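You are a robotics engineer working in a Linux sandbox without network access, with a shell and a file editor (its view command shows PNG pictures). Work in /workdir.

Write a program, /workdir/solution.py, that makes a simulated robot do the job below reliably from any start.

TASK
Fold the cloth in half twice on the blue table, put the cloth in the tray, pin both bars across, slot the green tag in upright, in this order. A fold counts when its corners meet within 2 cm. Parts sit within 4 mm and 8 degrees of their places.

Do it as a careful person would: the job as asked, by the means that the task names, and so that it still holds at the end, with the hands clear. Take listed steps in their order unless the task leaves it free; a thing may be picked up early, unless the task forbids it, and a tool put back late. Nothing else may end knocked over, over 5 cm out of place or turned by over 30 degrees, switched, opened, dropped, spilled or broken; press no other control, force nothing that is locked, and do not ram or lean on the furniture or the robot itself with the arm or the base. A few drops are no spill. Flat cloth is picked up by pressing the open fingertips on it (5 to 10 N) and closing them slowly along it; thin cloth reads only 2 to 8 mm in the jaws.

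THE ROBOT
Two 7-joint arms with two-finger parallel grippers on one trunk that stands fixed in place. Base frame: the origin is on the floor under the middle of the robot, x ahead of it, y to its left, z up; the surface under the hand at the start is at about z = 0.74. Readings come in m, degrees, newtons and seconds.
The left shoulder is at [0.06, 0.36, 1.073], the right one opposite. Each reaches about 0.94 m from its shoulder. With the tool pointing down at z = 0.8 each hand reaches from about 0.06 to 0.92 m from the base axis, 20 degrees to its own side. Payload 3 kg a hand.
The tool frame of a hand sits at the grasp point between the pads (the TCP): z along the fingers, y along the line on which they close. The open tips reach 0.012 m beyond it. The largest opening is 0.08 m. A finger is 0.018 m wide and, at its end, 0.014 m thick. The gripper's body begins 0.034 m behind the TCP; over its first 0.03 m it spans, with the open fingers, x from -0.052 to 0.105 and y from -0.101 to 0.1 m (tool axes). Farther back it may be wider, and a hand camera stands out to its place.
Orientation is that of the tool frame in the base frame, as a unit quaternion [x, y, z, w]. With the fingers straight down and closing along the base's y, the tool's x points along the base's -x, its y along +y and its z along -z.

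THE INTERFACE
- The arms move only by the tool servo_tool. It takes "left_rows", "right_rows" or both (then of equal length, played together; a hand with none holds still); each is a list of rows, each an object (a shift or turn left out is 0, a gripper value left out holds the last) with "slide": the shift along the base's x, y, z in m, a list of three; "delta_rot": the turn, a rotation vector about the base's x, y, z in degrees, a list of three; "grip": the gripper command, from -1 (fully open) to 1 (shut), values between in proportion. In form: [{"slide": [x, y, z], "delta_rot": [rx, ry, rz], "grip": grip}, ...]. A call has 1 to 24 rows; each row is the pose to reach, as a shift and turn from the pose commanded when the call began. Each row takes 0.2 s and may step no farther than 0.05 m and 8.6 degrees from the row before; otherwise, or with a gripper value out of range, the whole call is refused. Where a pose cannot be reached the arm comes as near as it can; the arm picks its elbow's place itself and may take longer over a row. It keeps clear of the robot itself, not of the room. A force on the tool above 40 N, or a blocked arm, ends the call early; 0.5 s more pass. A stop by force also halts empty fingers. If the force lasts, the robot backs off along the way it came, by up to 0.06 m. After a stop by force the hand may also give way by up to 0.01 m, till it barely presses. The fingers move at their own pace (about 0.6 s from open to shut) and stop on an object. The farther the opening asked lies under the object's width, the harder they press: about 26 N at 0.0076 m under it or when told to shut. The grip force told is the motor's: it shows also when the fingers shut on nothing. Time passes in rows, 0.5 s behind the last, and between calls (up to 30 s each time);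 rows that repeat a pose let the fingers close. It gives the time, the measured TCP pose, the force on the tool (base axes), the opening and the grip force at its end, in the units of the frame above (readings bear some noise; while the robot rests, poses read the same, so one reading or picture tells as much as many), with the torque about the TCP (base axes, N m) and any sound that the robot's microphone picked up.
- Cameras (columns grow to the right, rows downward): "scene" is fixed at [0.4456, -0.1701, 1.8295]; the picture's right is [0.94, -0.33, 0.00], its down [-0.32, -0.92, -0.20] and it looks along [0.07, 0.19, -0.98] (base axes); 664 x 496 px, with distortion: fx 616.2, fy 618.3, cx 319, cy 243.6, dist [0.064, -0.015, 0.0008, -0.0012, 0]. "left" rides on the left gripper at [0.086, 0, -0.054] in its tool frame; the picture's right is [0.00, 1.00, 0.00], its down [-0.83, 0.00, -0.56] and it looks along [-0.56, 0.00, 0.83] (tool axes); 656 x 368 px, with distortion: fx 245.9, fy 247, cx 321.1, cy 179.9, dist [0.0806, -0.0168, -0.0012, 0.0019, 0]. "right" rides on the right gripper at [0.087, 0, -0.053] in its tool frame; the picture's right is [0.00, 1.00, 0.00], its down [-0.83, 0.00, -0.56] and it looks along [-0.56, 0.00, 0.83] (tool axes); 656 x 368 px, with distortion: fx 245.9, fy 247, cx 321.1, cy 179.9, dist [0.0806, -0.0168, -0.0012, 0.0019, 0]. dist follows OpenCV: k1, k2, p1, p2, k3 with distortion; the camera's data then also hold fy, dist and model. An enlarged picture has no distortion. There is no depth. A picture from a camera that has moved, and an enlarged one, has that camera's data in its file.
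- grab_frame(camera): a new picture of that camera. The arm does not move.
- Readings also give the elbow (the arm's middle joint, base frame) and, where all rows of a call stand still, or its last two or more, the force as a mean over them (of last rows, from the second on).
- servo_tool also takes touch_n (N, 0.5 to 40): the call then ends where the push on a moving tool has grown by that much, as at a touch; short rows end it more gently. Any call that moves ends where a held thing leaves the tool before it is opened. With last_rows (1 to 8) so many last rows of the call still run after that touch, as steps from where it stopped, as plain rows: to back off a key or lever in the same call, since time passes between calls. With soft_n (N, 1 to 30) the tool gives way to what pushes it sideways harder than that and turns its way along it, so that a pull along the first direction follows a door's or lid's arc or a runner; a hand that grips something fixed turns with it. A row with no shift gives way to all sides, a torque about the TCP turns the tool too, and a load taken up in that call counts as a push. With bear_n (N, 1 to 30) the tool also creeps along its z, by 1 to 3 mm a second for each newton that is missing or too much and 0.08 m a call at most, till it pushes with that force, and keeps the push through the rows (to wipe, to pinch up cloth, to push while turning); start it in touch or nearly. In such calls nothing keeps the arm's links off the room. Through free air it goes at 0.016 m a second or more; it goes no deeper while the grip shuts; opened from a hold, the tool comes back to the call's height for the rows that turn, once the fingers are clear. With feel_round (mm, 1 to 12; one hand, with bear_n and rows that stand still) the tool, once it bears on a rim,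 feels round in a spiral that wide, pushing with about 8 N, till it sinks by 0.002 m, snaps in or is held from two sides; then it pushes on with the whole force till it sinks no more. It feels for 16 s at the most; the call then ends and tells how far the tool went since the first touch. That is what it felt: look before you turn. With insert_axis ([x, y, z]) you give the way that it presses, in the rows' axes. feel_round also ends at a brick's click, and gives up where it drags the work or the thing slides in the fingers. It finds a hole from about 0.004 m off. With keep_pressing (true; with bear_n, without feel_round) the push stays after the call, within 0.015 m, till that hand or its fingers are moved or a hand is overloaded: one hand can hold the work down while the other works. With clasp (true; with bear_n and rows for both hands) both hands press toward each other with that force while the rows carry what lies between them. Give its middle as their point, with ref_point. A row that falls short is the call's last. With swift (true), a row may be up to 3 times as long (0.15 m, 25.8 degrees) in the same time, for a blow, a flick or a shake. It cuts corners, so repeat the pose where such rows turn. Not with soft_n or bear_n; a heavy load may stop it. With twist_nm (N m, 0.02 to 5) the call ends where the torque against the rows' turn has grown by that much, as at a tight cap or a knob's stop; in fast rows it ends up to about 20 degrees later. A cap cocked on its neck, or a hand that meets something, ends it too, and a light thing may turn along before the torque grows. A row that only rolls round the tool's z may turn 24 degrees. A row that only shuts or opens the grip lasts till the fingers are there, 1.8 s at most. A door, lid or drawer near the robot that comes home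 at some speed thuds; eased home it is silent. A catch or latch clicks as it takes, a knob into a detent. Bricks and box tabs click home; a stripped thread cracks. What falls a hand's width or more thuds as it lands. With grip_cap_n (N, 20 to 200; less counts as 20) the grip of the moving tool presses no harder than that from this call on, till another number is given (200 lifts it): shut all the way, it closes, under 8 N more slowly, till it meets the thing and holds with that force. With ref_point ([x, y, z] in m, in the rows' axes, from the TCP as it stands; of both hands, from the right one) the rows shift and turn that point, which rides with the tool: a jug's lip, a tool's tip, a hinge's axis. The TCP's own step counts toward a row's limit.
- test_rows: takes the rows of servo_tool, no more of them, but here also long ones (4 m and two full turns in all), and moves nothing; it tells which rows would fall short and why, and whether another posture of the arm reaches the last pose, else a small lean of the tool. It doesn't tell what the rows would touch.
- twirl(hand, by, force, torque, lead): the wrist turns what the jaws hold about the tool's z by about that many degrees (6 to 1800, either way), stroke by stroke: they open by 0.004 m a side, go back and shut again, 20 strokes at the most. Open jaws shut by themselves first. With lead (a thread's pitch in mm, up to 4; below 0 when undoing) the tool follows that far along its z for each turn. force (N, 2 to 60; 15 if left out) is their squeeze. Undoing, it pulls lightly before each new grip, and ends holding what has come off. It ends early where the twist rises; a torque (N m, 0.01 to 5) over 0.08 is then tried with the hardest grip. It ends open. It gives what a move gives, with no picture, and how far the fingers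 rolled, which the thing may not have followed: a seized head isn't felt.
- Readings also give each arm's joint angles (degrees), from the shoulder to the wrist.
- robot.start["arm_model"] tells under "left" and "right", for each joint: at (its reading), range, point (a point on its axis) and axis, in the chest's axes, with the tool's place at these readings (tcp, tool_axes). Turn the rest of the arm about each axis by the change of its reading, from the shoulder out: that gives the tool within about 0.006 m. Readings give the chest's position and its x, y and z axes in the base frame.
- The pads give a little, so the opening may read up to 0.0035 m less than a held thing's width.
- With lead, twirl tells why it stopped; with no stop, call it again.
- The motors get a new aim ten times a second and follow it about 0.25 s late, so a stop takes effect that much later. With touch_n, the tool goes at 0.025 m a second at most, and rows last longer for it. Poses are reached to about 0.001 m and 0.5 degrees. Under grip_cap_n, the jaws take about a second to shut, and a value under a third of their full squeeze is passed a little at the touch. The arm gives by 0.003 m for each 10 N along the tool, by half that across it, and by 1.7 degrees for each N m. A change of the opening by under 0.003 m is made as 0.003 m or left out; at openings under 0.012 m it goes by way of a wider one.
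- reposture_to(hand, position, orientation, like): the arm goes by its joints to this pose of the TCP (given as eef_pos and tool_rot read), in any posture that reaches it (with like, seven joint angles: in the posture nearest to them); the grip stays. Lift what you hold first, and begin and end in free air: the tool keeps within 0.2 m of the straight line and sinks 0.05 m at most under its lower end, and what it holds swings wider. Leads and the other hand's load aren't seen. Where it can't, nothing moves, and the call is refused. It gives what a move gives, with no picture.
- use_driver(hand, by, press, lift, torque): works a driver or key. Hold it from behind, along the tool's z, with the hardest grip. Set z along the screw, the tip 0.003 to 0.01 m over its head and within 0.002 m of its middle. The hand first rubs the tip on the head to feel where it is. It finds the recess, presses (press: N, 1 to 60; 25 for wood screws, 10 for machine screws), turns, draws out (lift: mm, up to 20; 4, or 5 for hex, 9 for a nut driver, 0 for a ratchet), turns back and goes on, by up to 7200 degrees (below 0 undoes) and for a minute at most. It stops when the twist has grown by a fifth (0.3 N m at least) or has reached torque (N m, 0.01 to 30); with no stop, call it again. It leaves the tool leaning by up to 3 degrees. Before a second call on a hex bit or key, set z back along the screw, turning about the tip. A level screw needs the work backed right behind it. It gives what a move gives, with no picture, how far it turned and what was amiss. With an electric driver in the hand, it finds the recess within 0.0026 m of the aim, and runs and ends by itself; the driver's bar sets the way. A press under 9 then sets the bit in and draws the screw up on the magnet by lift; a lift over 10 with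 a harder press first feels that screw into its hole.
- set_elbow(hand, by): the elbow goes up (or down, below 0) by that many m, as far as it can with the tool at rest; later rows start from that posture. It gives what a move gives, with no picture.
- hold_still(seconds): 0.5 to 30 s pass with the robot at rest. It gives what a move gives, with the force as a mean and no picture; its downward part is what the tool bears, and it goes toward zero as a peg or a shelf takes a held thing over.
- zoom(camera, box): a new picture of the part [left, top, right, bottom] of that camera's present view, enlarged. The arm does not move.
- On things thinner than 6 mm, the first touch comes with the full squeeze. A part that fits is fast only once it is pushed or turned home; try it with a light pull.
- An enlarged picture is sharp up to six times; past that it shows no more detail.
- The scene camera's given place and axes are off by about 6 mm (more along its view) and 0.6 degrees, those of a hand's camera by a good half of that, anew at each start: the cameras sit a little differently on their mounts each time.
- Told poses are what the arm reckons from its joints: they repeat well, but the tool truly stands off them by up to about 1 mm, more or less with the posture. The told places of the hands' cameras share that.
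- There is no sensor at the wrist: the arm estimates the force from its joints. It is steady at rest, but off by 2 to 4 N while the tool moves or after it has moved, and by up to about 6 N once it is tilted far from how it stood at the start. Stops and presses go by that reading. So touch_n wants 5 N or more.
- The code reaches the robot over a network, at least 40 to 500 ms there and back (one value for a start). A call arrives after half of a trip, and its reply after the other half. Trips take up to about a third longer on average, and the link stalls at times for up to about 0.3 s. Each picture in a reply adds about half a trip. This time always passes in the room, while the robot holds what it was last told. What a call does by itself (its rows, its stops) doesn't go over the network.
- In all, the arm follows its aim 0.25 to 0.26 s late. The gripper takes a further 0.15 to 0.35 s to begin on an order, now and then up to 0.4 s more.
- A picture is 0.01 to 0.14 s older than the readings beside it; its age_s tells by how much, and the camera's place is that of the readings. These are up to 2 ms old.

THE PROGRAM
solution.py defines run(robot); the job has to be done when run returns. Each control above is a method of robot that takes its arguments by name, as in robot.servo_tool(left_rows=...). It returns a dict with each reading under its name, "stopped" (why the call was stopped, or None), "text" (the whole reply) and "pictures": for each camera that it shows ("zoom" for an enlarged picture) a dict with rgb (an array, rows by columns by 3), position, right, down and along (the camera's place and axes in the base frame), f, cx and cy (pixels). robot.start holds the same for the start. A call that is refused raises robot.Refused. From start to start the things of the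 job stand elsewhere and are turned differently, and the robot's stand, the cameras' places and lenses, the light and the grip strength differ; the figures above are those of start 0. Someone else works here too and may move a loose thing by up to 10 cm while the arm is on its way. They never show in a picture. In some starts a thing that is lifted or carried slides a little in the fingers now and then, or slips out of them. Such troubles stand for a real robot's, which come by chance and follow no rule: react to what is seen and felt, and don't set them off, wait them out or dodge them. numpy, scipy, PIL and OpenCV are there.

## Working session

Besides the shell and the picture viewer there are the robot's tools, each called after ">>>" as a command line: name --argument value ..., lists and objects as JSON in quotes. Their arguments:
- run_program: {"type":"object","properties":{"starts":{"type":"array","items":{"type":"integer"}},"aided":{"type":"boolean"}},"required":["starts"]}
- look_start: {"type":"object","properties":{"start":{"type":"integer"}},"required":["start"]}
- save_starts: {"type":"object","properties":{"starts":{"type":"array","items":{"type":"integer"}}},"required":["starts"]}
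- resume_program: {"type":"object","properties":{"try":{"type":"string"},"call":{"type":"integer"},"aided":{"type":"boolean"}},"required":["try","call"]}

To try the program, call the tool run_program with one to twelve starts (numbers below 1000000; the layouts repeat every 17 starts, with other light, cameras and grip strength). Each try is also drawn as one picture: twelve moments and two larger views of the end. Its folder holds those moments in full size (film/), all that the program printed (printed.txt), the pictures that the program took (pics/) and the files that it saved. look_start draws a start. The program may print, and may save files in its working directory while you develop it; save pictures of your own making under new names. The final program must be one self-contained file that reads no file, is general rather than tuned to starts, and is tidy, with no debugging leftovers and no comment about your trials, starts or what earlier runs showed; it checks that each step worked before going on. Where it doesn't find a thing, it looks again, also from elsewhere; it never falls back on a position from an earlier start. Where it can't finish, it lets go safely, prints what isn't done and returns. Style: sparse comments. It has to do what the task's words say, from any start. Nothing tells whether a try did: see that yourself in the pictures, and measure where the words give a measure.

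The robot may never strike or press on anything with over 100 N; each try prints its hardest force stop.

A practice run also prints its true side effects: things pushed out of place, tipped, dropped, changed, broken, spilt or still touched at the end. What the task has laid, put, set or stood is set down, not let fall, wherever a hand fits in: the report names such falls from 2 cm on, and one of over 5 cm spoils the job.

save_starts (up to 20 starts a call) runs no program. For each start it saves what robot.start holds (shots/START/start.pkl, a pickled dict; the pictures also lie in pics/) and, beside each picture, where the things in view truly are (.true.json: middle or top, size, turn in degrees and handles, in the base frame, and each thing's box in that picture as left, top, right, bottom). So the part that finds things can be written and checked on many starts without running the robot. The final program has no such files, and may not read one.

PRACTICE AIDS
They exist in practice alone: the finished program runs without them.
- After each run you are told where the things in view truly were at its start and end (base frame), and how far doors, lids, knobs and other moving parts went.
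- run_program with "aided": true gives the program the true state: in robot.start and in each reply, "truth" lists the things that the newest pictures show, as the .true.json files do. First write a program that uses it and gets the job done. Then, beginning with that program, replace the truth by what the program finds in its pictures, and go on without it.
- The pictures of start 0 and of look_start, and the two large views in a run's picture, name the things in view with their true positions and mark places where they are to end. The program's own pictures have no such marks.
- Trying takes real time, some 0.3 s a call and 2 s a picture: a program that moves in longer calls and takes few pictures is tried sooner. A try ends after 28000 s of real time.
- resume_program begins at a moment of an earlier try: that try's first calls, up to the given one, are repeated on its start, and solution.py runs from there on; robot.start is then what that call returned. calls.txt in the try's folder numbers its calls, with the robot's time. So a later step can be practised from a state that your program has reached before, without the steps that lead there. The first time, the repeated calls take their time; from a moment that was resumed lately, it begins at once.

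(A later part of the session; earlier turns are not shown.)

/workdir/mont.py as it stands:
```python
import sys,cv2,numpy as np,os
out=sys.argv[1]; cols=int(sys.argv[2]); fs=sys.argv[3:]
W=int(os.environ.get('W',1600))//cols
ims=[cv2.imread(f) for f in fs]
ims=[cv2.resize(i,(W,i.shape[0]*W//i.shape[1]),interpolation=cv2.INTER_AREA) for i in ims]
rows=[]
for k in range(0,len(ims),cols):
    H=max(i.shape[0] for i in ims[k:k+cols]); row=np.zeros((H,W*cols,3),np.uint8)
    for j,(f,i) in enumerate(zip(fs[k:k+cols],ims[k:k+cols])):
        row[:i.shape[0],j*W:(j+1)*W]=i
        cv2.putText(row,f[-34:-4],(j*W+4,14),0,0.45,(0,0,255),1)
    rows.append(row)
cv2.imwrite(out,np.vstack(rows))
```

```bash
cd /workdir && cat src/d_arms.py src/c_find.py
```

```text
class Arms:
    """Moves and cameras, in poses of the base frame."""

    def __init__(self, robot):
        self.robot, self.reading = robot, robot.start
        self.mount = {hand: np.zeros(6) for hand in HANDS}
        self.gains = {camera: white_balance(picture["rgb"]) for camera, picture in robot.start["pictures"].items()}

    def place(self, hand):
        return vec(*self.reading[hand + "_eef_pos"])

    def turn(self, hand):
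        return Rotation.from_quat(self.reading[hand + "_tool_rot"])

    def pose(self, hand):
        return self.place(hand), self.turn(hand)

    def width(self, hand):
        return self.reading[hand + "_grip_width"]

    def holds(self, hand):
        return self.reading[hand + "_grip_force"] > 5 and self.width(hand) > 0.001

    def play(self, paths, **options):
        """Runs rows of (position, turn, width or None); True if a touch ended them."""
        first, alarms = 0, 0
        while first < len(next(iter(paths.values()))):
            rows = {hand: path[first:first + 24] for hand, path in paths.items()}
            orders = {hand + "_rows": [self.row(hand, *row) for row in rows[hand]] for hand in rows}
            self.reading = self.robot.servo_tool(**orders, **options)
            stop = self.reading["stopped"] or ("out of reach" if "out of reach" in self.reading["text"] else "")
            moved(self, rows, stop)  # dbg
            # Cloth that shifts in the jaws is reported as lost, though they still read its thickness.
            alarm = re.search(r"row (\d+) \((\w+) hand\): the held thing left", stop)
            if alarm and self.width(alarm[2]) > 0.001 and alarms < 4:
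                first, alarms = first + int(alarm[1]) - 1, alarms + 1
            elif "as much as was asked" in stop:
                return True
            elif stop:
                raise Mishap(stop)
            else:
                first += 24
        return False

    def row(self, hand, position, turn, width):
        start, start_turn = self.pose(hand)
        row = {"slide": (position - start).tolist(),
               "delta_rot": (turn * start_turn.inv()).as_rotvec(degrees=True).tolist()}
        return row if width is None else dict(row, grip=opening(width))

    def move(self, goals, step=0.04, width=None, rest=0, **options):
        """Takes hands straight to their (position, turn), never twisting a wrist the short way past its stop."""
        legs, count = {}, 1
        for hand, (position, turn) in goals.items():
            start, start_turn = self.pose(hand)
            yaws = wrist_yaw(hand, start_turn), wrist_yaw(hand, turn)
            tilt = spin(Z, -yaws[0]) * start_turn
            change = (spin(Z, -yaws[1]) * turn * tilt.inv()).as_rotvec(degrees=True)
            legs[hand] = (start, position - start, yaws[0], yaws[1] - yaws[0], tilt, change)
            count = max(count, np.linalg.norm(position - start) / step,
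                        (abs(yaws[1] - yaws[0]) + np.linalg.norm(change)) / 8)
        shares = list(np.linspace(0, 1, int(np.ceil(count)) + 1)[1:]) + [1] * rest
        return self.play({hand: [(start + t * way, spin(Z, yaw + t * twist) * spin(change, t) * tilt, width)
                                 for t in shares]
                          for hand, (start, way, yaw, twist, tilt, change) in legs.items()}, **options)

    def go(self, hand, position, turn=None, **options):
        return self.move({hand: (position, self.turn(hand) if turn is None else turn)}, **options)

    def lower(self, hand, goal, step=0.005, force=9):
        """Feels its way down to the goal; False if something is in the way. A single stop may be noise."""
        for _ in range(2):
            if not self.go(hand, goal, step=step, touch_n=force) or self.place(hand)[2] < goal[2] + 0.003:
                return True
        return False

    def shift(self, hands, way, **options):
        return self.move({hand: (self.place(hand) + way, self.turn(hand)) for hand in hands}, **options)

    def trace(self, hands, offsets, step=0.012, **options):
        """Shifts hands at an even pace through a chain of offsets from where they are."""
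        self.play({hand: [(self.place(hand) + point, self.turn(hand), None) for point in walk(offsets, step)]
                   for hand in hands}, **options)

    def between(self):
        return (self.place("left") + self.place("right")) / 2

    def swing(self, hands, start, goal, angle, step=0.02, pace=4):
        """Gently carries a point of what the hands hold from start to goal, turning it about the upright."""
        angle = wrap(angle)
        count = int(np.pi / 2 * max(np.linalg.norm(goal - start) / step, abs(angle) / pace, 2))
        paths = {hand: [] for hand in hands}
        for t in [*(0.5 - 0.5 * np.cos(np.linspace(0, np.pi, count + 2)[1:])), 1, 1]:
            for hand in hands:
                position, turn = self.pose(hand)
                point = start + t * (goal - start) + spin(Z, t * angle).apply(position - start)
                paths[hand].append((*leaning(hand, point, spin(Z, t * angle) * turn, point), None))
        self.play(paths)

    def grip(self, hands, widths, **options):
        self.play({hand: [(*self.pose(hand), width) for width in widths] for hand in hands}, **options)

    def rise(self, hand, height):
        position, turn = self.pose(hand)
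        if position[2] < height - 0.005:
            self.go(hand, level(position, height), step=0.025)

    def let_go(self, *hands):
        """Sets down what the hands hold, and lifts them off it."""
        held = [hand for hand in hands if self.holds(hand)]
        drop = min((self.place(hand)[2] - BAR_GRIP for hand in held), default=0)
        if drop > 0.005:
            with suppress(Mishap):
                self.shift(held, -drop * Z, step=0.005, touch_n=8)
        for hand in hands:
            with suppress(Mishap):
                self.grip([hand], [np.clip(self.width(hand) + 0.012, 0.034, 0.08)] * 2)
            with suppress(Mishap):
                self.rise(hand, 0.88)

    def home(self, *hands):
        for hand in hands:
            self.rise(hand, 0.92)
        self.move({hand: (vec(0.42, SHOULDER[hand][1] * 1.4, 1.05), facing(0)) for hand in hands}, width=0.08)
        for hand in hands:
            self.settle(hand)

    def view(self, camera, fingers=True):
        reply = self.robot.grab_frame(camera=camera)
        picture = reply["pictures"][camera]
        saw(self, camera, reply)  # dbg
        if camera == "scene":
            return View(picture, self.gains[camera])
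        return View(picture, self.gains[camera], self.mount[camera], self.width(camera) if fingers else np.inf)

    def zoom(self, hand, point):
        """An enlarged view round a point, by the hand's camera."""
        position, turn = self.pose(hand)
        lens, half = self.robot.start["pictures"][hand], np.array([120, 70])
        ray = CAMERA_AXES @ (turn.inv().apply(point - position) - CAMERA)
        pixel = lens["f"] * ray[:2] / ray[2] + (lens["cx"], lens["cy"])
        pixel = np.clip(pixel, half, lens["rgb"].shape[1::-1] - half).astype(int)
        reply = self.robot.zoom(camera=hand, box=np.r_[pixel - half, pixel + half].tolist())
        saw(self, hand, reply, "z")  # dbg
        return View(reply["pictures"]["zoom"], self.gains[hand], self.mount[hand])

    def settle(self, hand, pace=360):
        """Brings the elbow back over the line from shoulder to tool, where the joints have most room."""
        position, turn = self.pose(hand)
        joints, out = vec(*self.reading[hand + "_joint angles"]), bearing(position - SHOULDER[hand])
        change = vec(-SIDE[hand] * out, 0, 0, joints[3], 0, 45, SIDE[hand] * (wrist_yaw(hand, turn) - out)) - joints
        drift = np.abs(change[[0, 2, 4]]).max()
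        for share in np.linspace(0, 1, int(np.ceil((drift - 15) / pace)) + 1)[1:] if drift > 15 else ():
            with suppress(self.robot.Refused):
                self.reading = self.robot.reposture_to(hand=hand, position=position.tolist(), orientation=turn.as_quat().tolist(),
                                                       like=(joints + share * change).tolist())
                moved(self, [hand], "settle")  # dbg

    def look(self, hand, target, yaw, pitch, distance, close=False, **options):
        """A view of the target by the hand's camera, which faces along `yaw`."""
        turn, slant = facing(yaw, pitch), np.radians(25 - pitch)
        eye = target + distance * (Z * np.cos(slant) - heading(yaw) * np.sin(slant))
        self.rise(hand, 0.88)
        self.go(hand, *leaning(hand, eye - turn.apply(CAMERA), turn, target), rest=1, **options)
        return self.zoom(hand, target) if close else self.view(hand)


def cloth_cover(plan):
    """1 on the cloth, white and stripes alike, and 0 on the table."""
    blue, table = plan.rgb[..., 2], table_colour(plan)[2]
    white = np.percentile(blue[plan.seen], 97) if plan.seen.any() else 255
    cover = ramp(blue, 0.7 * table + 0.3 * white, 0.4 * table + 0.6 * white + 1)
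    return cover * (contrast(plan.rgb, 2, 0) > -0.1)


def find_table(view):
    """The blue table's near right corner."""
    def shape(a, b):
        d = np.maximum(-a, -b) / 0.008
        return -d * np.exp(-d * d)

    plan = Plan(view, vec(0.4, -0.33, TABLE), (0.3, 0.35), 0.003)
    place, _, score = plan.match(blueness(plan.rgb), shape, 0.2, [0])
    return place if score > 0.42 else None


def find_cloth(view, near, reach, width=CLOTH[0]):
    """The middle and the turn of the cloth, lying open or as a strip of that width."""
    plan = Plan(view, level(near, TABLE + 0.002), np.array(CLOTH) / 2 + reach + 0.03, 0.003)
    cover = plan.blur(cloth_cover(plan), 0.003)
    place, yaw, score = plan.match(cover, edge_shape((width, CLOTH[1]), 0.02), 0.26, range(-30, 31, 2))
    return (place, yaw) if score > 0.25 else None


def find_cloth_end(view, near, outward, width):
    """The middle of a short edge of the flat cloth, if it is as wide as it should be."""
    plan = Plan(view, level(near, TABLE + 0.002), (0.07, width / 2 + 0.04), 0.0005, outward)
    cover = (plan.blur(cloth_cover(plan), 0.001) > 0.5).astype(np.uint8)
    labels = cv2.connectedComponents(cv2.morphologyEx(cover, cv2.MORPH_CLOSE, np.ones((21, 21))))[1]
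    cover = (labels > 0) & (labels == labels[20, plan.half[1]])
    rows, columns = np.nonzero(cv2.morphologyEx(cover.astype(np.uint8), cv2.MORPH_OPEN, np.ones((13, 13))))
    corners = []
    for side in (-1, 1):
        column = plan.half[1] + side * width / 2 / plan.step
        reach = rows + side * columns
        if not len(reach):
            return None
        tip = reach > reach.max() - 0.008 / plan.step
        corner = rows[tip].max(), side * (side * columns[tip]).max()
        if np.hypot(corner[0] - plan.half[0], corner[1] - column) > 0.05 / plan.step or not plan.seen[corner]:
            return None
        corners.append(plan.at(*corner))
    note("  end width", round(np.linalg.norm(corners[0] - corners[1]) * 1000))  # dbg
    return (corners[0] + corners[1]) / 2 if abs(np.linalg.norm(corners[0] - corners[1]) - width) < 0.015 else None


def find_leg_tip(view, near, along):
    """Where the outermost corner of a leg that hangs over the table appears, in the level plane through `near`."""
    plan = Plan(view, near, (0.07, 0.022), 0.0004, along)
    shade = cv2.blur(tint(plan, 2, 0), (1, 3))
    table = np.maximum(median_filter(shade, (1, 25)), np.percentile(shade, 70) - 0.15)
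    cloth = cv2.morphologyEx(((shade < table - 0.05) & plan.seen).astype(np.uint8), cv2.MORPH_CLOSE, np.ones((9, 7)))
    rows, columns = np.nonzero(patches(cloth, 300))
    if not len(rows) or rows.max() > len(shade) - 10:
        raise Mishap("the cloth is not seen hanging from the rod")
    return plan.at(rows.max() - 1, columns[rows > rows.max() - 0.008 / plan.step].mean())


def find_hem(view, near, along):
    """Both corners of a leg that has been laid down; each layer ends in a dark stripe with white beside it."""
    def band(image, first, last):
        return np.mean([np.roll(image, -k, 1) for k in range(first, last)], axis=0)

    plan = Plan(view, near, (0.045, 0.06), 0.0004, along, np.cross(along, Z))
    blue, light = tint(plan, 2, 1), np.log(plan.blur(plan.rgb[..., 0], 0.0004) + 4)
    darker = np.minimum(band(light, 3, 12), band(light, 14, 32)) - band(light, -9, -3)
    bluer = band(blue, -9, -3) - np.maximum(band(blue, 3, 32) + 0.1, np.median(blue[-20:]))
    hems = patches((darker > 0.3) & (bluer > 0.07) & plan.seen, 30)
    hems[:, -32:] = False
    top = np.nonzero(hems.any(1))[0].max(initial=0)
    hems[:, np.abs(np.arange(hems.shape[1]) - np.argmax(hems[max(top - 12, 0):].any(0)) + 10) > 45] = False
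    rows = np.nonzero(hems.any(1))[0][-70:]
    if len(rows) < 40:
        return None
    rise = np.gradient(light, axis=1)
    edge = median_filter([k + rise[row, k:k + 9].argmax() for row, k in zip(rows, hems[rows].argmax(1))], 5)
    edge, rows = np.interp(np.arange(rows[0], top + 1), rows, edge).astype(int), np.arange(rows[0], top + 1)
    # The upper layer's edge shows as a bright line across the stripe, or as a step in it.
    stripe = band(light, -9, -3)[rows, edge]
    marks = (stripe - median_filter(stripe, 15) + 0.1 * np.abs(np.gradient(edge)))[:-4]
    upper = marks.argmax() if marks.max() > 0.12 else len(rows) - 1
    note("  hem mark", round(marks.max(), 2))  # dbg
    return np.array([plan.at(rows[k], np.median(edge[max(k - 7, 0):max(k - 1, 1)]) - 13) for k in (len(rows) - 1, upper)])


def find_corners(view, hem, along):
    """The folded cloth's four corners, given where the lower pair was laid.

    The top corner, white on white, is told by the first stripe that has no other one close behind it.
    """
    ahead = np.cross(along, Z)
    plan = Plan(view, hem[0] + 0.025 * ahead + 0.004 * Z, (0.04, 0.06), 0.0004, along, ahead)
    red, shade = plan.blur(plan.rgb[..., 0], 0.0005), tint(plan, 2, 0)
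    bright = red > np.percentile(red, 85)
    white = patches((red > 0.8 * np.median(red[bright])) & (shade < np.median(shade[bright]) + 0.07), 400)
    if not white.any():
        return None
    inside = cv2.morphologyEx(np.pad(white, 40).astype(np.uint8), cv2.MORPH_CLOSE, np.ones((1, 31)))[40:-40, 40:-40] > 0
    count, labels = cv2.connectedComponents(patches(inside & (shade > np.median(shade[white]) + 0.2), 150).astype(np.uint8))
    ends = []
    for label in range(1, count):
        rows, columns = np.nonzero(labels == label)
        if rows.min() < 10:
            ends.append(plan.at(rows.max(), columns[rows > rows.max() - 25].mean()))
    ends.sort(key=lambda end: end @ ahead)
    tops = [end - 0.008 * ahead for end, following in zip(ends, ends[1:]) if (following - end) @ ahead > 0.0195]
    rows, columns = np.nonzero(white)
    outermost = np.argmax(rows - columns)
    corners = np.array([*hem, plan.at(rows[outermost], columns[outermost]), *tops[:1]])[:, :2]
    global DBG; DBG = plan, white, labels, corners  # dbg
    note("REL corners", ((corners - hem[0][:2]) * 1000).round().tolist())  # dbg
    return corners if tops else None


def find_tray(view, near, reach):
    """The middle of the tray's rim and its turn: first by its grey outline, then by the rim's bright line."""
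    def rim_line(a, b):
        return np.exp(-(outside(a, b, TRAY) / 0.002) ** 2) * ((np.abs(a) < 0.11) | (np.abs(b) < 0.085))

    def misfit(pose):
        points = place + vec(pose[0], pose[1], 0) + spin(Z, yaw + pose[2]).apply(rim * (1 + pose[3]))
        return 1 - map_coordinates(lines, plan.index(points), order=1)

    plan = Plan(view, level(near, RIM), np.array(TRAY) / 2 + reach + 0.02, 0.002)
    tint = contrast(plan.rgb, 2, 0) / max(contrast(table_colour(plan), 2, 0), 0.05)
    grey = (1 - ramp(tint, 0.35, 0.75)) * (1 - cloth_cover(plan))
    place, yaw, score = plan.match(grey - 0.5, edge_shape(TRAY, 0.008), 0.18, range(-36, 37, 2))
    if score < 0.14:
        return None
    s0 = score  # dbg
    plan = Plan(view, place, np.array(TRAY) / 2 + 0.02, 0.001, heading(yaw))
    light = np.log(plan.rgb[..., 0] + plan.rgb[..., 1] + 10)
    lines = np.clip(plan.blur(light, 0.001) - plan.blur(light, 0.003), -0.1, 0.1) * 10
    place, yaw, score = plan.match(lines, rim_line, 0.145, np.arange(-2, 2.1, 0.5))
    if score < 0.25:
        return None
    t = np.linspace(-0.42, 0.42, 80)
    rim = np.concatenate([np.c_[a + 0 * t, b + 0 * t, 0 * t] for a, b in ((t, 0.5), (t, -0.5), (0.5, t), (-0.5, t))])
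    rim *= (*TRAY, 0)
    pose = least_squares(misfit, np.zeros(4), x_scale=(0.001, 0.001, 0.5, 0.01)).x
    note("tray", round(s0, 2), round(score, 2), pose * (1000, 1000, 1, 100))  # dbg
    return place + vec(pose[0], pose[1], 0), yaw + pose[2]


def find_bars(view, near, reach):
    """The middles and headings of the bars that lie flat on the table."""
    def shape(a, b):
        d = outside(a, b, BAR)
        return (d < 0) - 0.5 * (np.abs(d - 0.01) < 0.006)

    plan = Plan(view, level(near, TABLE + BAR_HEIGHT), (reach + 0.13,) * 2, 0.003)
    yellow, bars = yellowness(plan.rgb), []
    for _ in range(2):
        place, yaw, score = plan.match(yellow, shape, 0.15, range(0, 180, 3))
        note("bar", round(score, 2))  # dbg
        if score < 0.33:
            break
        yellow[gap_to(plan.points, (place, yaw), BAR) < 0.002] = 0
        bars.append((place, yaw))
    return bars


def find_hole(view, near, axis=X, across=None):
    """The middle of a bar's hole, in the plane of its top face."""
    def shape(a, b):
        r = np.hypot(a, b)
        ring, disc = (r > 0.0055) & (r < 0.009), r < 0.0045
        return ring / ring.sum() - disc / disc.sum()

    plan = Plan(view, near, (0.026, 0.02), 0.00025, axis, across)
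    light = plan.rgb[..., 1] / max(np.percentile(plan.rgb[..., 1] * yellowness(plan.rgb), 85), 60)
    face = ramp(light, 0.65, 0.9) * ramp(contrast(plan.rgb, 1, 2), 0.1, 0.2)
    place, _, score = plan.match(face, shape, 0.009, [0])
    note("  hole score", round(score, 2))  # dbg
    return place if score > 0.27 else None


def refine_bar(view, middle, course):
    """A bar's middle and heading by its two holes."""
    first, second = (find_hole(view, middle + end * HOLE * heading(course), heading(course)) for end in (-1, 1))
    if first is None or second is None or abs(np.linalg.norm(second - first) - 2 * HOLE) > 0.007:
        return None
    return (first + second) / 2, bearing(second - first)


def find_rod(view, near, course):
    """The middle and heading of a bar of which only the near end shows from under the cloth."""
    def shape(a, b):
        d = np.maximum(-a, np.abs(b) - BAR[1] / 2) / 0.006
        return -d * np.exp(-d * d) * (a < 0.07)

    plan = Plan(view, near - 0.1 * heading(course), (0.15, 0.13), 0.0015, heading(course))
    end, course, score = plan.match(yellowness(plan.rgb), shape, 0.075, range(-30, 31))
    note("  rod score", round(score, 2))  # dbg
    hole = find_hole(view, end + 0.012 * heading(course), heading(course)) if score > 0.25 else None
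    return None if hole is None else (hole + HOLE * heading(course), course)


def find_sag(view, tip, ahead):
    """How far the lower edge of a rod's end face, seen from the front, lies under the given place."""
    plan = Plan(view, tip - 0.025 * Z, (0.045, 0.018), 0.0005, -Z, ahead)
    paint = (contrast(plan.rgb, 1, 2) > 0.45) & (np.abs(contrast(plan.rgb, 0, 1) - 0.12) < 0.17) & plan.seen
    rows = np.nonzero(paint.sum(1) > 0.008 / plan.step)[0]
    if len(rows) < 5:
        raise Mishap("the rod's tip is not to be seen")
    return (tip - plan.at(rows.max(), 0))[2]


def is_pinned(view, middle, course):
    """Whether both ends of a bar lie on the rim at this place, judged by its far top edge in a slanted view."""
    plan = Plan(view, level(middle, RIM + BAR_HEIGHT), (0.04, 0.15), 0.0005, heading(course - 90))
    yellow = patches((yellowness(plan.rgb) > 0.5) & plan.seen, 2000)
    rows, columns = np.nonzero(yellow)
    if not len(rows):
        return False
    across, along = (rows - plan.half[0]) * plan.step, (columns - plan.half[1]) * plan.step
    edges = [across[np.abs(along - end * 0.09) < 0.008].max(initial=-1) - BAR[1] / 2 - 0.002 for end in (-1, 1)]
    note("REL pinned", np.round(np.array([*edges, along.min() + BAR[0] / 2, along.max() - BAR[0] / 2]) * 1000, 1))  # dbg
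    return np.abs([*edges, (along.min() + along.max()) / 2]).max() < 0.005


def find_green(view, near, reach, step=0.002):
    """The outline of the largest green patch, in the level plane through `near`."""
    plan = Plan(view, near, (reach + 0.04,) * 2, step)
    green = ((plan.blur(greenness(plan.rgb), step) > 0.5) & plan.seen).astype(np.uint8)
    outlines = cv2.findContours(green, cv2.RETR_EXTERNAL, cv2.CHAIN_APPROX_NONE)[0]
    hull = max((cv2.convexHull(outline) for outline in outlines), key=cv2.contourArea, default=None)
    if hull is None or cv2.contourArea(hull) * step ** 2 < 1e-4:
        return None
    return plan.at(*hull[:, 0, ::-1].T)


def find_tag(view, near):
    """The middle and heading of the upright green tag's top edge, seen slantwise from one face."""
    ring = find_green(view, level(near, TAG_TOP), 0.04, 0.0004)
    if ring is None:
        return None
    away, sides = unit(level(ring.mean(0) - view.eye, 0)), []
    for a, b in permutations(ring, 2):
        beyond = np.cross(Z, unit(b - a))
        if abs(np.linalg.norm(b - a) - TAG[0]) < 0.005 and beyond @ away > 0.3 and ((ring - a) @ beyond).max() < 0.002:
            sides.append((np.linalg.norm(b - a), (a + b) / 2 - 0.001 * beyond, bearing(b - a)))
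    return max(sides, key=lambda side: side[0])[1:] if sides else None


def find_fallen_tag(view, near):
    """The middle of the green tag if it lies flat, and the heading of its top end, where the lettering is."""
    ring = find_green(view, level(near, TABLE + TAG_THICKNESS), 0.1, 0.001)
    if ring is None:
        return None
    centre, size, turn = cv2.minAreaRect(ring[:, :2].astype(np.float32))
    note("  fallen size", np.round(np.array(size) * 1000))  # dbg
    if np.abs(np.sort(size) - TAG).max() > 0.008:
        return None
    middle, course = level(centre, ring[0, 2]), turn + 90 * (size[1] > size[0])
    red = Plan(view, middle, (0.03, 0.02), 0.0005, heading(course)).rgb[..., 0]
    return middle, wrap(course + 180 * (red[:60].mean() > red[60:].mean()))
```

```bash
cd /workdir && cat src/b_see.py src/dbg.py; cat mk.sh final.sh dev/r4.py dev/x2.py; ls; ls -d */ | head -50
```

```text
class View:
    """A picture and its camera; `mount` corrects the camera's told turn (rad) and place (m)."""

    def __init__(self, picture, gains, mount=np.zeros(6), jaws=np.inf):
        self.picture, self.rgb, self.jaws = picture, (picture["rgb"] * gains).astype(np.float32), jaws
        self.remount(mount)

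    def remount(self, mount):
        told = np.array([self.picture[k] for k in ("right", "down", "along")], float)
        self.axes = Rotation.from_rotvec(mount[:3]).as_matrix() @ told
        self.eye = np.array(self.picture["position"], float) + mount[3:] @ told

    def project(self, points):
        c = self.picture
        k1, k2, p1, p2, k3 = c.get("dist", np.zeros(5))
        q = (points - self.eye) @ self.axes.T
        x, y = np.clip(np.moveaxis(q[..., :2] / np.maximum(q[..., 2:], 1e-6), -1, 0), -1.6, 1.6)
        r = x * x + y * y
        gain = 1 + r * (k1 + r * (k2 + r * k3))
        return (c["cx"] + c["f"] * (x * gain + 2 * p1 * x * y + p2 * (r + 2 * x * x)),
                c["cy"] + c.get("fy", c["f"]) * (y * gain + 2 * p2 * x * y + p1 * (r + 2 * y * y)))

    def shows(self, points):
        u, v = self.project(points)
        clear = (v < FINGER_ROW) | (np.abs(u - self.picture["cx"]) < 1170 * (self.jaws - 0.02))
        return clear & (u > 1) & (v > 1) & (u < self.rgb.shape[1] - 2) & (v < self.rgb.shape[0] - 2)


class Plan:
    """A view redrawn to scale on a plane: rows run along `first`, columns along `second`."""

    def __init__(self, view, centre, reach, step, first=X, second=None):
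        self.centre, self.step, self.first = centre, step, first
        self.second = np.cross(Z, first) if second is None else second
        self.half = np.round(np.array(reach) / step).astype(int)
        self.points = self.at(*np.indices(2 * self.half + 1))
        u, v = (a.astype(np.float32) for a in view.project(self.points))
        self.rgb = np.maximum(cv2.remap(view.rgb, u, v, cv2.INTER_CUBIC, borderMode=cv2.BORDER_REPLICATE), 1)
        self.seen = view.shows(self.points)

    def at(self, row, column):
        return self.centre + self.step * (np.multiply.outer(row - self.half[0], self.first)
                                          + np.multiply.outer(column - self.half[1], self.second))

    def index(self, points):
        return [(points - self.centre) @ axis / self.step + half
                for axis, half in zip((self.first, self.second), self.half)]

    def blur(self, image, sigma):
        return cv2.GaussianBlur(image.astype(np.float32), (0, 0), sigma / self.step)

    def match(self, image, shape, reach, turns):
        """The best place and turn of a template shape(along, across), and its score."""
        span = np.arange(-int(reach / self.step), int(reach / self.step) + 1) * self.step
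        a, b = np.meshgrid(span, span, indexing="ij")
        image = (image * self.seen).astype(np.float32)
        best = None
        for turn in turns:
            c, s, _ = heading(turn)
            kernel = shape(c * a + s * b, c * b - s * a).astype(np.float32)
            score = cv2.filter2D(image, -1, kernel / np.abs(kernel).sum(), borderType=cv2.BORDER_CONSTANT)
            if best is None or score.max() > best[2]:
                best = (self.at(*np.unravel_index(score.argmax(), score.shape)),
                        bearing(self.first) + turn, float(score.max()))
        return best


def white_balance(rgb):
    """The gains that take a camera's colour cast out of the palest things in its picture."""
    white = np.median(rgb[rgb[..., 2] >= np.percentile(rgb[..., 2], 97)], axis=0) + 1
    return np.clip(white[1] / white, 0.85, 1.15)


def ramp(x, low, high):
    return np.clip((x - low) / (high - low), 0, 1)


def contrast(rgb, first, second):
    return (rgb[..., first] - rgb[..., second]) / (rgb[..., first] + rgb[..., second] + 8)


def blueness(rgb):
    return ramp(contrast(rgb, 2, 0), -0.02, 0.06) * ramp(rgb[..., 2], 45, 70)


def yellowness(rgb):
    return ramp(contrast(rgb, 1, 2), 0.2, 0.32) * (np.abs(contrast(rgb, 0, 1) - 0.07) < 0.12)


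def greenness(rgb):
    return ramp(np.minimum(contrast(rgb, 1, 0), contrast(rgb, 1, 2)), 0.05, 0.15)


def tint(plan, first, second):
    rgb = plan.blur(plan.rgb, 0.0004) + 4
    return np.log(rgb[..., first] / rgb[..., second])


def patches(mask, least):
    """The mask without its specks of fewer pixels."""
    _, labels, stats, _ = cv2.connectedComponentsWithStats(mask.astype(np.uint8))
    return (labels > 0) & (stats[labels, cv2.CC_STAT_AREA] >= least)


def table_colour(plan):
    blue = plan.seen & (contrast(plan.rgb, 2, 0) > 0.07)
    return np.median(plan.rgb[blue if blue.any() else ...].reshape(-1, 3), axis=0)


def edge_shape(size, width):
    def shape(a, b):
        d = outside(a, b, size) / width
        return -d * np.exp(-d * d)
    return shape


def find_mount(views, middle, yaw):
    """The camera correction under which all views of the flat cloth agree, if there is one."""
    def mismatch(mount):
        samples = []
        for view, plan, layer, (eye, axes) in zip(views, plans, layers, told):
            view.remount(mount)
            rays = (points - view.eye) @ view.axes.T @ axes
            hits = eye + rays * (middle[2] - eye[2]) / rays[:, 2:]
            samples.append(map_coordinates(layer, plan.index(hits), order=1, mode="nearest"))
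        return np.concatenate([(samples[i] - samples[j])[shown[i] & shown[j]]
                               for i in range(len(views)) for j in range(i)])

    middle, half = level(middle, TABLE + 0.002), np.array(CLOTH) / 2
    told = [(view.eye, view.axes) for view in views]
    plans = [Plan(view, middle, half + 0.05, 0.001, heading(yaw)) for view in views]
    lights = [np.log(plan.rgb[..., 0] + plan.rgb[..., 2] + 10) for plan in plans]
    grid = (slice(35, -35, 3),) * 2
    points = plans[0].points[grid].reshape(-1, 3)
    shown = [(plan.blur(plan.seen, 0.008) > 0.97)[grid].ravel() for plan in plans]
    usual = np.repeat([0.006, 0.003], 3)
    for mount in np.r_[np.zeros((1, 6)), 2 * np.diag(usual), -2 * np.diag(usual)]:
        for sigma, doubt in ((0.006, 4), (0.002, 1)):
            layers = [plan.blur(light, sigma) - plan.blur(light, 2.5 * sigma) for plan, light in zip(plans, lights)]
            layers = [layer / layer[grid].ravel()[seen].std() for layer, seen in zip(layers, shown)]
            mount = least_squares(lambda m: np.r_[mismatch(m), doubt * m / usual], mount, x_scale=usual,
                                  loss="soft_l1", f_scale=0.5, max_nfev=12).x
        if np.std(mismatch(mount)) < 0.45:
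            note("mismatch", np.std(mismatch(mount)))  # dbg
            return mount
    return None


import pickle
np.set_printoptions(precision=2, suppress=True, linewidth=200)
_LOG = open("log.txt", "w")
_S = dict(n=0, truth=[], t=0)
def note(*a):
    _LOG.write("%6.1f " % _S["t"] + " ".join(str(x) for x in a) + "\n"); _LOG.flush()
def moved(arms, rows, stop):
    _S["t"] = arms.reading["time_s"]; _S["truth"] = arms.reading.get("truth") or []
    note("  mv", " | ".join("%s %s w%.1f F%s J%s" % (h[0], (arms.pose(h)[0] * 1000).round(1), arms.width(h) * 1000, np.round(arms.reading[h + "_wrist_force"]).astype(int), np.round(arms.reading[h + "_joint angles"]).astype(int)) for h in rows), ("STOP " + stop[:80]) if stop else "")
    if stop == "out of reach": note("STOP", [l for l in arms.reading["text"].split("\n") if "reach" in l], [arms.reading[h + "_joint angles"] for h in rows])
def saw(arms, camera, reply, name=""):
    _S["n"] += 1; _S["truth"] = reply.get("truth") or []
    pic = reply["pictures"].get("zoom") or reply["pictures"][camera]
    base = "%03d_%s%s" % (_S["n"], camera[0], name); note("  pic", base)
    cv2.imwrite(base + ".png", pic["rgb"][:, :, ::-1])
    pickle.dump(dict(pic, rgb=None, truth=_S["truth"], mount=arms.mount.get(camera), gains=arms.gains[camera], poses={h: arms.pose(h) for h in HANDS}, widths={h: arms.width(h) for h in HANDS}), open(base + ".pkl", "wb"))
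def truths(name): return [t for t in _S["truth"] if t["name"] == name]
def check(job, what, *a):
    mm = lambda p, q: ((np.array(p) - q)[:2] * 1000).round(1)
    if what in ("survey", "tray") and job.tray:
        for t in truths("tray"):
            if "top" in t: note("ERR tray", mm(job.tray[0], t["top"]), round(job.tray[1] - t["yaw"] - 90, 2))
    if what in ("survey", "tag") and job.tag:
        for t in truths("green tag"): note("ERR tag", mm(job.tag[0], t["centre"]), round(wrap(job.tag[1] - t["yaw"], 180), 1))
    if what == "survey":
        note("survey", job.corner, job.cloth, job.tray, job.tag, job.bars)
        for t in truths("blue table"): note("ERR corner", job.corner is not None and mm(job.corner, vec(*t["top"]) - vec(0.299, 0.665, 0)))
    if what == "bar":
        for t in truths("keeper bar"):
            if np.linalg.norm(mm(a[0], t["centre"])) < 30: note("ERR bar", mm(a[0], t["centre"]), round(wrap(a[1] - t["yaw"], 180), 1))
    if what == "held":
        p, q = job.arms.pose(a[0]); yaw = bearing(q.apply(Y)) - 90
        for t in truths("keeper bar") + truths("green tag"):
            d = spin(Z, -yaw).apply(vec(*t["centre"]) - p)
            if abs(d[1]) < 0.02 and np.linalg.norm(d) < 0.13: note("HELD", t["name"], (d * 1000).round(1), "yaw", round(wrap(t["yaw"] - yaw, 180), 1), "tilt", t["tilt"], t["foot_top_z"])
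    if what == "ends":
        for t in truths("cloth"):
            k = np.array(t["own_corners"]); k = k[np.argsort(-k[:, 1])]
            note("ERR ends", [None if a[0][h] is None else mm(a[0][h], q.mean(0)) for h, q in zip(HANDS, (k[:2], k[2:]))])
def corners(job):
    for cam in (None, "left", "right", "scene"):
        if cam: job.arms.view(cam)
        for t in truths("cloth"): return np.array(t["own_corners"]), t
def strip(job, name):
    if "truth" not in job.arms.reading: return
    k, t = corners(job)
    note("REL %6s" % name, "L", ((k[0] - k[3]) * 1000).round(), "R", ((k[1] - k[2]) * 1000).round(), "from rod", job.rod and ((k.mean(0) - job.rod[0]) * 1000).round(), "top", t["top_z"])
def flat(job, name):
    if "truth" not in job.arms.reading: return
    k, t = corners(job); l, r = job.arms.pose("left")[0], job.arms.pose("right")[0]; f = lambda a: ((a) * 1000).round().astype(int)
    note("FLAT %6s" % name, "L in/out", f(level(k[0] - l, k[0][2] - TABLE)), f(level(k[3] - l, k[3][2] - TABLE)), "R", f(level(k[1] - r, k[1][2] - TABLE)), f(level(k[2] - r, k[2][2] - TABLE)), "h", f(l[2] - TABLE))
def say(job, name):
    if "truth" not in job.arms.reading: return
    k, t = corners(job); k = k[[3, 0, 1, 2]]; r, q = job.arms.pose("right"); u = heading(yaw_of(q)); v = np.cross(u, Z)
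    gap = max(np.linalg.norm(k[i] - k[j]) for i in range(4) for j in range(i)) * 1000
    f = lambda a: " ".join("%4.0f" % (x * 1000) for x in a)
    note("REL %-7s" % name, "x", f((k - r) @ v), "| u", f((k - r) @ u), "| L", f(r[2] - k[:, 2]), "| GAP %.0f" % gap, "top", t["top_z"], "p%d" % _S["n"])
class Counted:
    def __init__(s, robot): s.r = robot; s.n = 0; s.start = robot.start; s.Refused = robot.Refused; s.last = robot.start
    def fill(s):
        if len(s.start['pictures']) < 3: s.start = dict(s.start, pictures={c: s.grab_frame(camera=c)['pictures'][c] for c in HANDS + ('scene',)})
        return s
    def __getattr__(s, name):
        def call(**k):
            s.n += 1; s.last = getattr(s.r, name)(**k); return s.last
        return call
def ckey(r): return "/workdir/ck/%.1f_%.4f_%.4f.pkl" % (r["time_s"], r["left_eef_pos"][0], r["right_eef_pos"][1])
def steps(robot, job, plan):
    import glob
    first = 0
    if robot.start["time_s"] > 0:
        name, state, arms = pickle.load(open(min(glob.glob(ckey(robot.start).split("_")[0] + "_*"), key=lambda f: np.abs(np.array(f[:-4].split("_")[1:], float) - np.array(ckey(robot.start)[:-4].split("_")[1:], float)).sum()), "rb")); first = [p[0] for p in plan].index(name)
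        job.__dict__.update(state); job.arms.__dict__.update(arms); note("RESUMED", name)
    for name, step in plan[first:]:
        if robot.n:
            job.arms.reading = robot.hold_still(seconds=0.5)
            pickle.dump((name, {k: v for k, v in job.__dict__.items() if k != "arms"}, {k: v for k, v in job.arms.__dict__.items() if k not in ("robot", "reading")}), open(ckey(robot.last), "wb"))
        note("STEP", name, "call", robot.n); step()
#!/bin/bash
# dev build: mk.sh extra files
cd /workdir; cat src/a_base.py src/dbg.py src/b_see.py src/c_find.py src/d_arms.py src/e_job.py "$@" > solution.py; python -m py_compile solution.py
python3 undefined.py
#!/bin/bash
cd /workdir; cat src/a_base.py src/b_see.py src/c_find.py src/d_arms.py src/e_job.py src/f_run.py | grep -v '# dbg$' > solution.py; python -m py_compile solution.py; grep -n "note(\|say(\|check(self\|strip(\|dbg\|DBG" solution.py
python3 undefined.py all


VAR = {}
def variant():
    import os
    for i in range(100):
        try:
            os.close(os.open("/workdir/var/%d" % i, os.O_CREAT | os.O_EXCL)); return i
        except FileExistsError: pass
def run(robot):
    V = eval(open("/workdir/variants.txt").read()); VAR.update(V[variant() % len(V)])
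    robot = Counted(robot).fill(); job = Job(robot); arms = job.arms
    note("REL VARIANT", VAR)
    A = lambda n, *h: (n, lambda: job.attempt(getattr(job, n), *h, tries=7))
    P = lambda n: (n, getattr(job, n))
    try:
        plan = [P("prepare"), A("fold_lengthwise", *HANDS), P("hang_on_rod"), P("fold_crosswise"), P("stow"), P("pin_bars"), A("slot_tag", *HANDS)]
        steps(robot, job, plan[:VAR.get("n", 9)])
        say(job, "END")
    except Exception:
        import traceback; note("CRASH", traceback.format_exc()[-300:].replace("\n", " | "))


def variant():
    import os
    for i in range(100):
        try:
            os.close(os.open("/workdir/var/%d" % i, os.O_CREAT | os.O_EXCL)); return i
        except FileExistsError: pass
def run(robot):
    V = eval(open("/workdir/variants.txt").read())
    v = V[variant() % len(V)]
    robot = Counted(robot).fill(); job = Job(robot); arms = job.arms
    note("REL VARIANT", v)
    A = lambda n, *h: (n, lambda: job.attempt(getattr(job, n), *h, tries=7))
    P = lambda n: (n, getattr(job, n))
    def slide():
        middle, yaw = job.cloth
        at = lambda x, y, z: level(middle + spin(Z, yaw).apply(vec(x, y, 0)), TABLE + z)
        if "both" in v:
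            x0, x1, z, y = v["both"]
            arms.move({h: (at(x0, SIDE[h] * y, 0.04), opposed(h, yaw + 90, 5)) for h in HANDS}, width=0.0, step=0.02)
            arms.trace(HANDS, [(z + 0.012 - 0.04) * Z, (z + 0.012 - 0.04) * Z + (x1 - x0) * heading(yaw)], 0.004)
            strip(job, "dragged")
            arms.shift(HANDS, 0.08 * Z, step=0.02)
            strip(job, "left")
        if "top" in v:
            x0, x1, z = v["top"]
            arms.home("left")
            arms.go("right", at(x0, ROD_LEAD, 0.12), facing(yaw, BAR_PITCH), width=0); arms.settle("right")
            arms.go("right", at(x0, ROD_LEAD, 0.06), step=0.02)
            arms.trace(["right"], [(z + 0.012 - 0.06) * Z, (z + 0.012 - 0.06) * Z + (x1 - x0) * heading(yaw)], 0.004)
            strip(job, "dragged")
            arms.shift(["right"], 0.08 * Z, step=0.02)
            strip(job, "left")
    def lift():
        job.grip_rod()
        p, q = arms.pose("right"); along, ahead = job.rod_axes()
        if "tilt" in v:
            angle, forward = v["tilt"]
            arms.go("right", p + 0.03 * Z + forward * along, spin(ahead, angle) * q, step=0.006)
            arms.go("right", level(arms.place("right"), HANG - 0.04), step=0.012)
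            arms.go("right", level(p + 0.12 * X, HANG), q, step=0.012)
        else:
            arms.go("right", level(arms.place("right"), HANG), step=0.012)
            arms.swing(["right"], np.zeros(3), 0.12 * X, 0)
        arms.settle("right", 12)
    try:
        steps(robot, job, [P("prepare"), A("fold_lengthwise", *HANDS), A("lay_out_rod", "right"), P("drape_over_rod"), ("slide", slide), ("lift", lift), P("present_rod")])
    except Exception:
        import traceback; note("CRASH", traceback.format_exc()[-300:].replace("\n", " | "))
__pycache__
ck
crop.py
dev
ed.py
fallback_116.py
final.sh
geo.py
last.sh
lg.sh
mk.sh
mont.py
p.py
pics
pv.py
res.sh
runs
seg.sh
shots
solution.py
src
src_bak1
src_bak10
src_bak11
src_bak2
src_bak3
src_bak4
src_bak5
src_bak6
src_bak7
src_bak8
src_bak9
start0
t_a.py
t_back.py
t_back2.py
t_bars.py
t_c.py
t_cal.py
t_cor.py
t_drag.py
t_fb.py
t_gap.py
t_gr.py
t_hem.py
t_hem2.py
t_hole.py
t_hole2.py
t_ik.py
t_ik2.py
t_lays.py
t_lib.py
t_odd.py
t_old.py
t_pairs.py
t_pin.py
t_s.py
t_slips.py
t_st.py
t_tab.py
t_take.py
t_tip.py
t_tip2.py
t_tip3.py
t_tray.py
t_v.py
t_wb.py
t_x.py
undefined.py
var
variants.txt
view
__pycache__/
ck/
dev/
pics/
runs/
shots/
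src/
src_bak1/
src_bak10/
src_bak11/
src_bak2/
src_bak3/
src_bak4/
src_bak5/
src_bak6/
src_bak7/
src_bak8/
src_bak9/
start0/
var/
view/
```

```bash
cd /workdir && ls runs | tail -12; d=runs/116_start132; ls $d $d/film; ls $d/pics | tail -22; sed -n 195,250p $d/calls.txt | cut -c1-170; cat $d/printed.txt
```

```text
115_start126
115_start127
115_start128
115_start129
115_start130
115_start131
116_start132
116_start133
116_start134
116_start135
116_start136
116_start137
runs/116_start132:
calls.txt
film
film.png
pics
printed.txt
solution.py

runs/116_start132/film:
00_0s.png
01_18s.png
02_47s.png
03_71s.png
04_99s.png
05_124s.png
06_150s.png
07_188s.png
08_234s.png
09_291s.png
10_365s.png
11_436s.png
238_right.json
238_right.png
240_right.json
240_right.png
246_right.json
246_right.png
250_left.json
250_left.png
258_right.json
258_right.png
260_right.json
260_right.png
262_right.json
262_right.png
264_right.json
264_right.png
266_right.json
266_right.png
268_right.json
268_right.png
270_right.json
270_right.png
195 367.5 s servo_tool
196 370.5 s servo_tool
197 372.0 s servo_tool
198 373.5 s servo_tool
199 376.8 s servo_tool
200 377.0 s grab_frame
201 380.5 s servo_tool
202 380.7 s grab_frame
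203 384.4 s servo_tool
204 385.7 s servo_tool
205 387.6 s servo_tool
206 388.9 s servo_tool
207 389.1 s grab_frame
208 391.0 s servo_tool
209 394.1 s servo_tool
210 397.4 s servo_tool
211 397.6 s grab_frame
212 401.8 s servo_tool
213 402.9 s servo_tool
214 404.3 s servo_tool
215 405.9 s servo_tool
216 407.0 s servo_tool
217 410.5 s servo_tool
218 410.7 s grab_frame
219 412.6 s servo_tool
220 412.8 s grab_frame
221 415.6 s servo_tool
222 415.8 s grab_frame
223 418.4 s servo_tool
224 418.5 s grab_frame
225 421.5 s servo_tool
226 421.7 s grab_frame
227 424.1 s servo_tool
228 424.3 s grab_frame
229 427.0 s servo_tool
230 427.2 s grab_frame
231 428.7 s servo_tool
232 429.8 s servo_tool
233 433.9 s servo_tool
234 435.6 s reposture_to
Not done: pin both bars, slot the green tag (a bar is not to be seen).
```

```bash
cd /workdir && cat t_slips.py; cat lg.sh seg.sh ed.py; python3 t_slips.py | tail -60
```

```text
import glob,re
n=0
for d in sorted(glob.glob('runs/*')):
    if int(d[5:8])<80: continue
    try: L=open(d+'/log.txt').read().split('\n')
    except: continue
    n+=1; step='';grip=0
    for i,l in enumerate(L):
        if 'STEP' in l: step=l.split()[2]
        if ' in hand [' in l or ' in hand None' in l: grip=float(l.split()[0])
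        if 'held thing' in l and ' mv ' in l and ' w0.0' in l:
            m=re.search(r'mv (\w) \[([^\]]*)\]',l); print(d[5:],step,l.split()[0],'dt %.1f'%(float(l.split()[0])-grip),m[1],m[2],re.search(r'row \d+',l)[0])
print(n)
#!/bin/bash
# lg.sh runprefix [regex]
for d in /workdir/runs/$1*; do echo "== $(basename $d)"; grep -E "${2:-REL|STEP|MISHAP|CRASH|Mishap|GiveUp|Error|STOP [^s]|limit|left the}" $d/log.txt | sed 's/np.float64//g;s/array//g;s/  */ /g' | cut -c1-${W:-170}; done
#!/bin/bash
# seg.sh run t0 t1 [filter-out]
awk -v a=$2 -v b=$3 '$1>=a && $1<=b' /workdir/runs/$1/log.txt | grep -vE "${4:-hole score|hem mark|end width|^ *[0-9.]* bar 0|rod score|^ *[0-9.]* tray 0}" | sed 's/np.float64//g;s/array//g;s/  */ /g;s/\[ /[/g' | cut -c1-${W:-170}
import re
def sub(f,a,b,n=1):
    s=open(f).read(); assert a in s,(f,a); open(f,'w').write(s.replace(a,b,n))
def method(f,name,new):
    s=open(f).read(); m=re.search(r'    def %s\(self.*?(?=\n    def |\n    # |\Z)'%name,s,re.S); assert m,name
    new=new.strip('\n')
    open(f,'w').write(s[:m.start()]+new+'\n'+s[m.end():] if new else s[:m.start()]+s[m.end()+1:])
def func(f,name,new):
    s=open(f).read(); m=re.search(r'^def %s\(.*?(?=\n\n\S|\Z)'%name,s,re.S|re.M); assert m,name
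    new=new.strip('\n')
    open(f,'w').write(s[:m.start()]+new+'\n'+s[m.end():] if new else s[:m.start()]+s[m.end()+2:])
B,S,F,A,J,D=['/workdir/src/'+f for f in ('a_base.py','b_see.py','c_find.py','d_arms.py','e_job.py','dbg.py')]
083_start6 pin_bars 320.0 dt 9.7 r  452.9 -223.9  834.3 row 2
087_start2  149.3 dt 149.3 r 644.8  -1.6 872.3 row 4
089_start2  309.8 dt 309.8 r  535.3 -165.9  858.8 row 8
090_start43 pin_bars 390.5 dt 30.1 r  623.9 -157.8  848.9 row 9
095_start30 hang_on_rod 199.4 dt 2.4 r  308.8 -130.   809.1 row 5
096_start54 hang_on_rod 245.4 dt 1.4 r 360.7 -85.8 797.8 row 4
096_start54 pin_bars 412.4 dt 1.4 r  500.8 -178.6  787.4 row 5
096_start59 pin_bars 465.3 dt 13.7 r 647.  -15.  834.2 row 10
096_start66 hang_on_rod 110.0 dt 1.5 r  765.5 -266.4  788.5 row 5
096_start66 hang_on_rod 129.6 dt 3.7 r  646.5 -211.4  825.1 row 6
097_start76 hang_on_rod 90.5 dt 1.7 r  724.  -309.9  794.1 row 5
098_start0  20.3 dt 20.3 l 531.7  23.2 781.7 row 3
099_start0  331.7 dt 331.7 l 517.7  19.1 797.8 row 4
099_start0  351.6 dt 351.6 l 521.   16.2 784.6 row 3
099_start1  135.5 dt 135.5 l 584.6  10.5 787.9 row 4
100_start85 pin_bars 345.8 dt 10.4 r  509.3 -240.8  835.9 row 2
100_start85 pin_bars 363.5 dt 4.2 r  577.5 -250.3  795.3 row 11
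100_start85 slot_tag 606.3 dt 167.5 l 431.1 -99.1 863.  row 3
100_start85 slot_tag 638.1 dt 199.3 l 425.   11.5 862.9 row 4
100_start87 hang_on_rod 99.7 dt 2.1 r  743.8 -333.   795.  row 5
101_start111 pin_bars 398.8 dt 13.5 r  579.5 -155.3  836.  row 3
101_start114 hang_on_rod 194.6 dt 1.7 r 320.4 -67.  804.7 row 5
105_start120 hang_on_rod 165.5 dt 2.4 r  316.5 -116.7  858.6 row 9
105_start121 pin_bars 558.1 dt 2.7 r  499.3 -325.7  794.9 row 1
105_start121 pin_bars 577.2 dt 1.8 r  495.3 -328.2  789.7 row 5
107_start23 hang_on_rod 165.5 dt 1.8 r  315.8 -115.1  801.  row 4
107_start27 hang_on_rod 157.3 dt 2.0 r 364.2 -64.5 835.2 row 7
108_start17 lay_out_rod 93.6 dt 4.3 r  509.9 -237.6  795.8 row 9
113_start45 hang_on_rod 114.0 dt 29.9 l 578.4  61.6 760.3 row 4
114_start40 hang_on_rod 104.2 dt 2.2 r  693.  -246.3  794.6 row 5
114_start40 hang_on_rod 124.0 dt 2.1 r  693.9 -247.9  785.7 row 4
114_start40 hang_on_rod 246.5 dt 2.6 r  319.9 -119.   825.7 row 6
137
```

```bash
cd /workdir && d=runs/116_start132; sed -n 235,280p $d/calls.txt | cut -c1-60; W=1400 python3 mont.py view/b.png 2 $d/pics/250_left.png $d/pics/258_right.png $d/pics/260_right.png $d/pics/264_right.png $d/pics/266_right.png $d/film/11_436s.png; ls $d/pics | head -70 | tr '\n' ' '
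```

```text
000_left.json 000_left.png 000_right.json 000_right.png 000_scene.json 000_scene.png 004_scene.json 004_scene.png 006_right.json 006_right.png 010_left.json 010_left.png 013_left.json 013_left.png 017_left.json 017_left.png 023_right.json 023_right.png 025_right.json 025_right.png 029_right.json 029_right.png 032_left.json 032_left.png 033_right.json 033_right.png 053_right.json 053_right.png 059_right.json 059_right.png 076_right.json 076_right.png 079_left.json 079_left.png 080_right.json 080_right.png 097_right.json 097_right.png 100_left.json 100_left.png 101_right.json 101_right.png 116_right.json 116_right.png 127_left.json 127_left.png 130_zoom.json 130_zoom.png 133_zoom.json 133_zoom.png 136_zoom.json 136_zoom.png 141_zoom.json 141_zoom.png 151_zoom.json 151_zoom.png 159_left.json 159_left.png 165_left.json 165_left.png 167_zoom.json 167_zoom.png 170_zoom.json 170_zoom.png 174_zoom.json 174_zoom.png 177_left.json 177_left.png 180_zoom.json 180_zoom.png 
```

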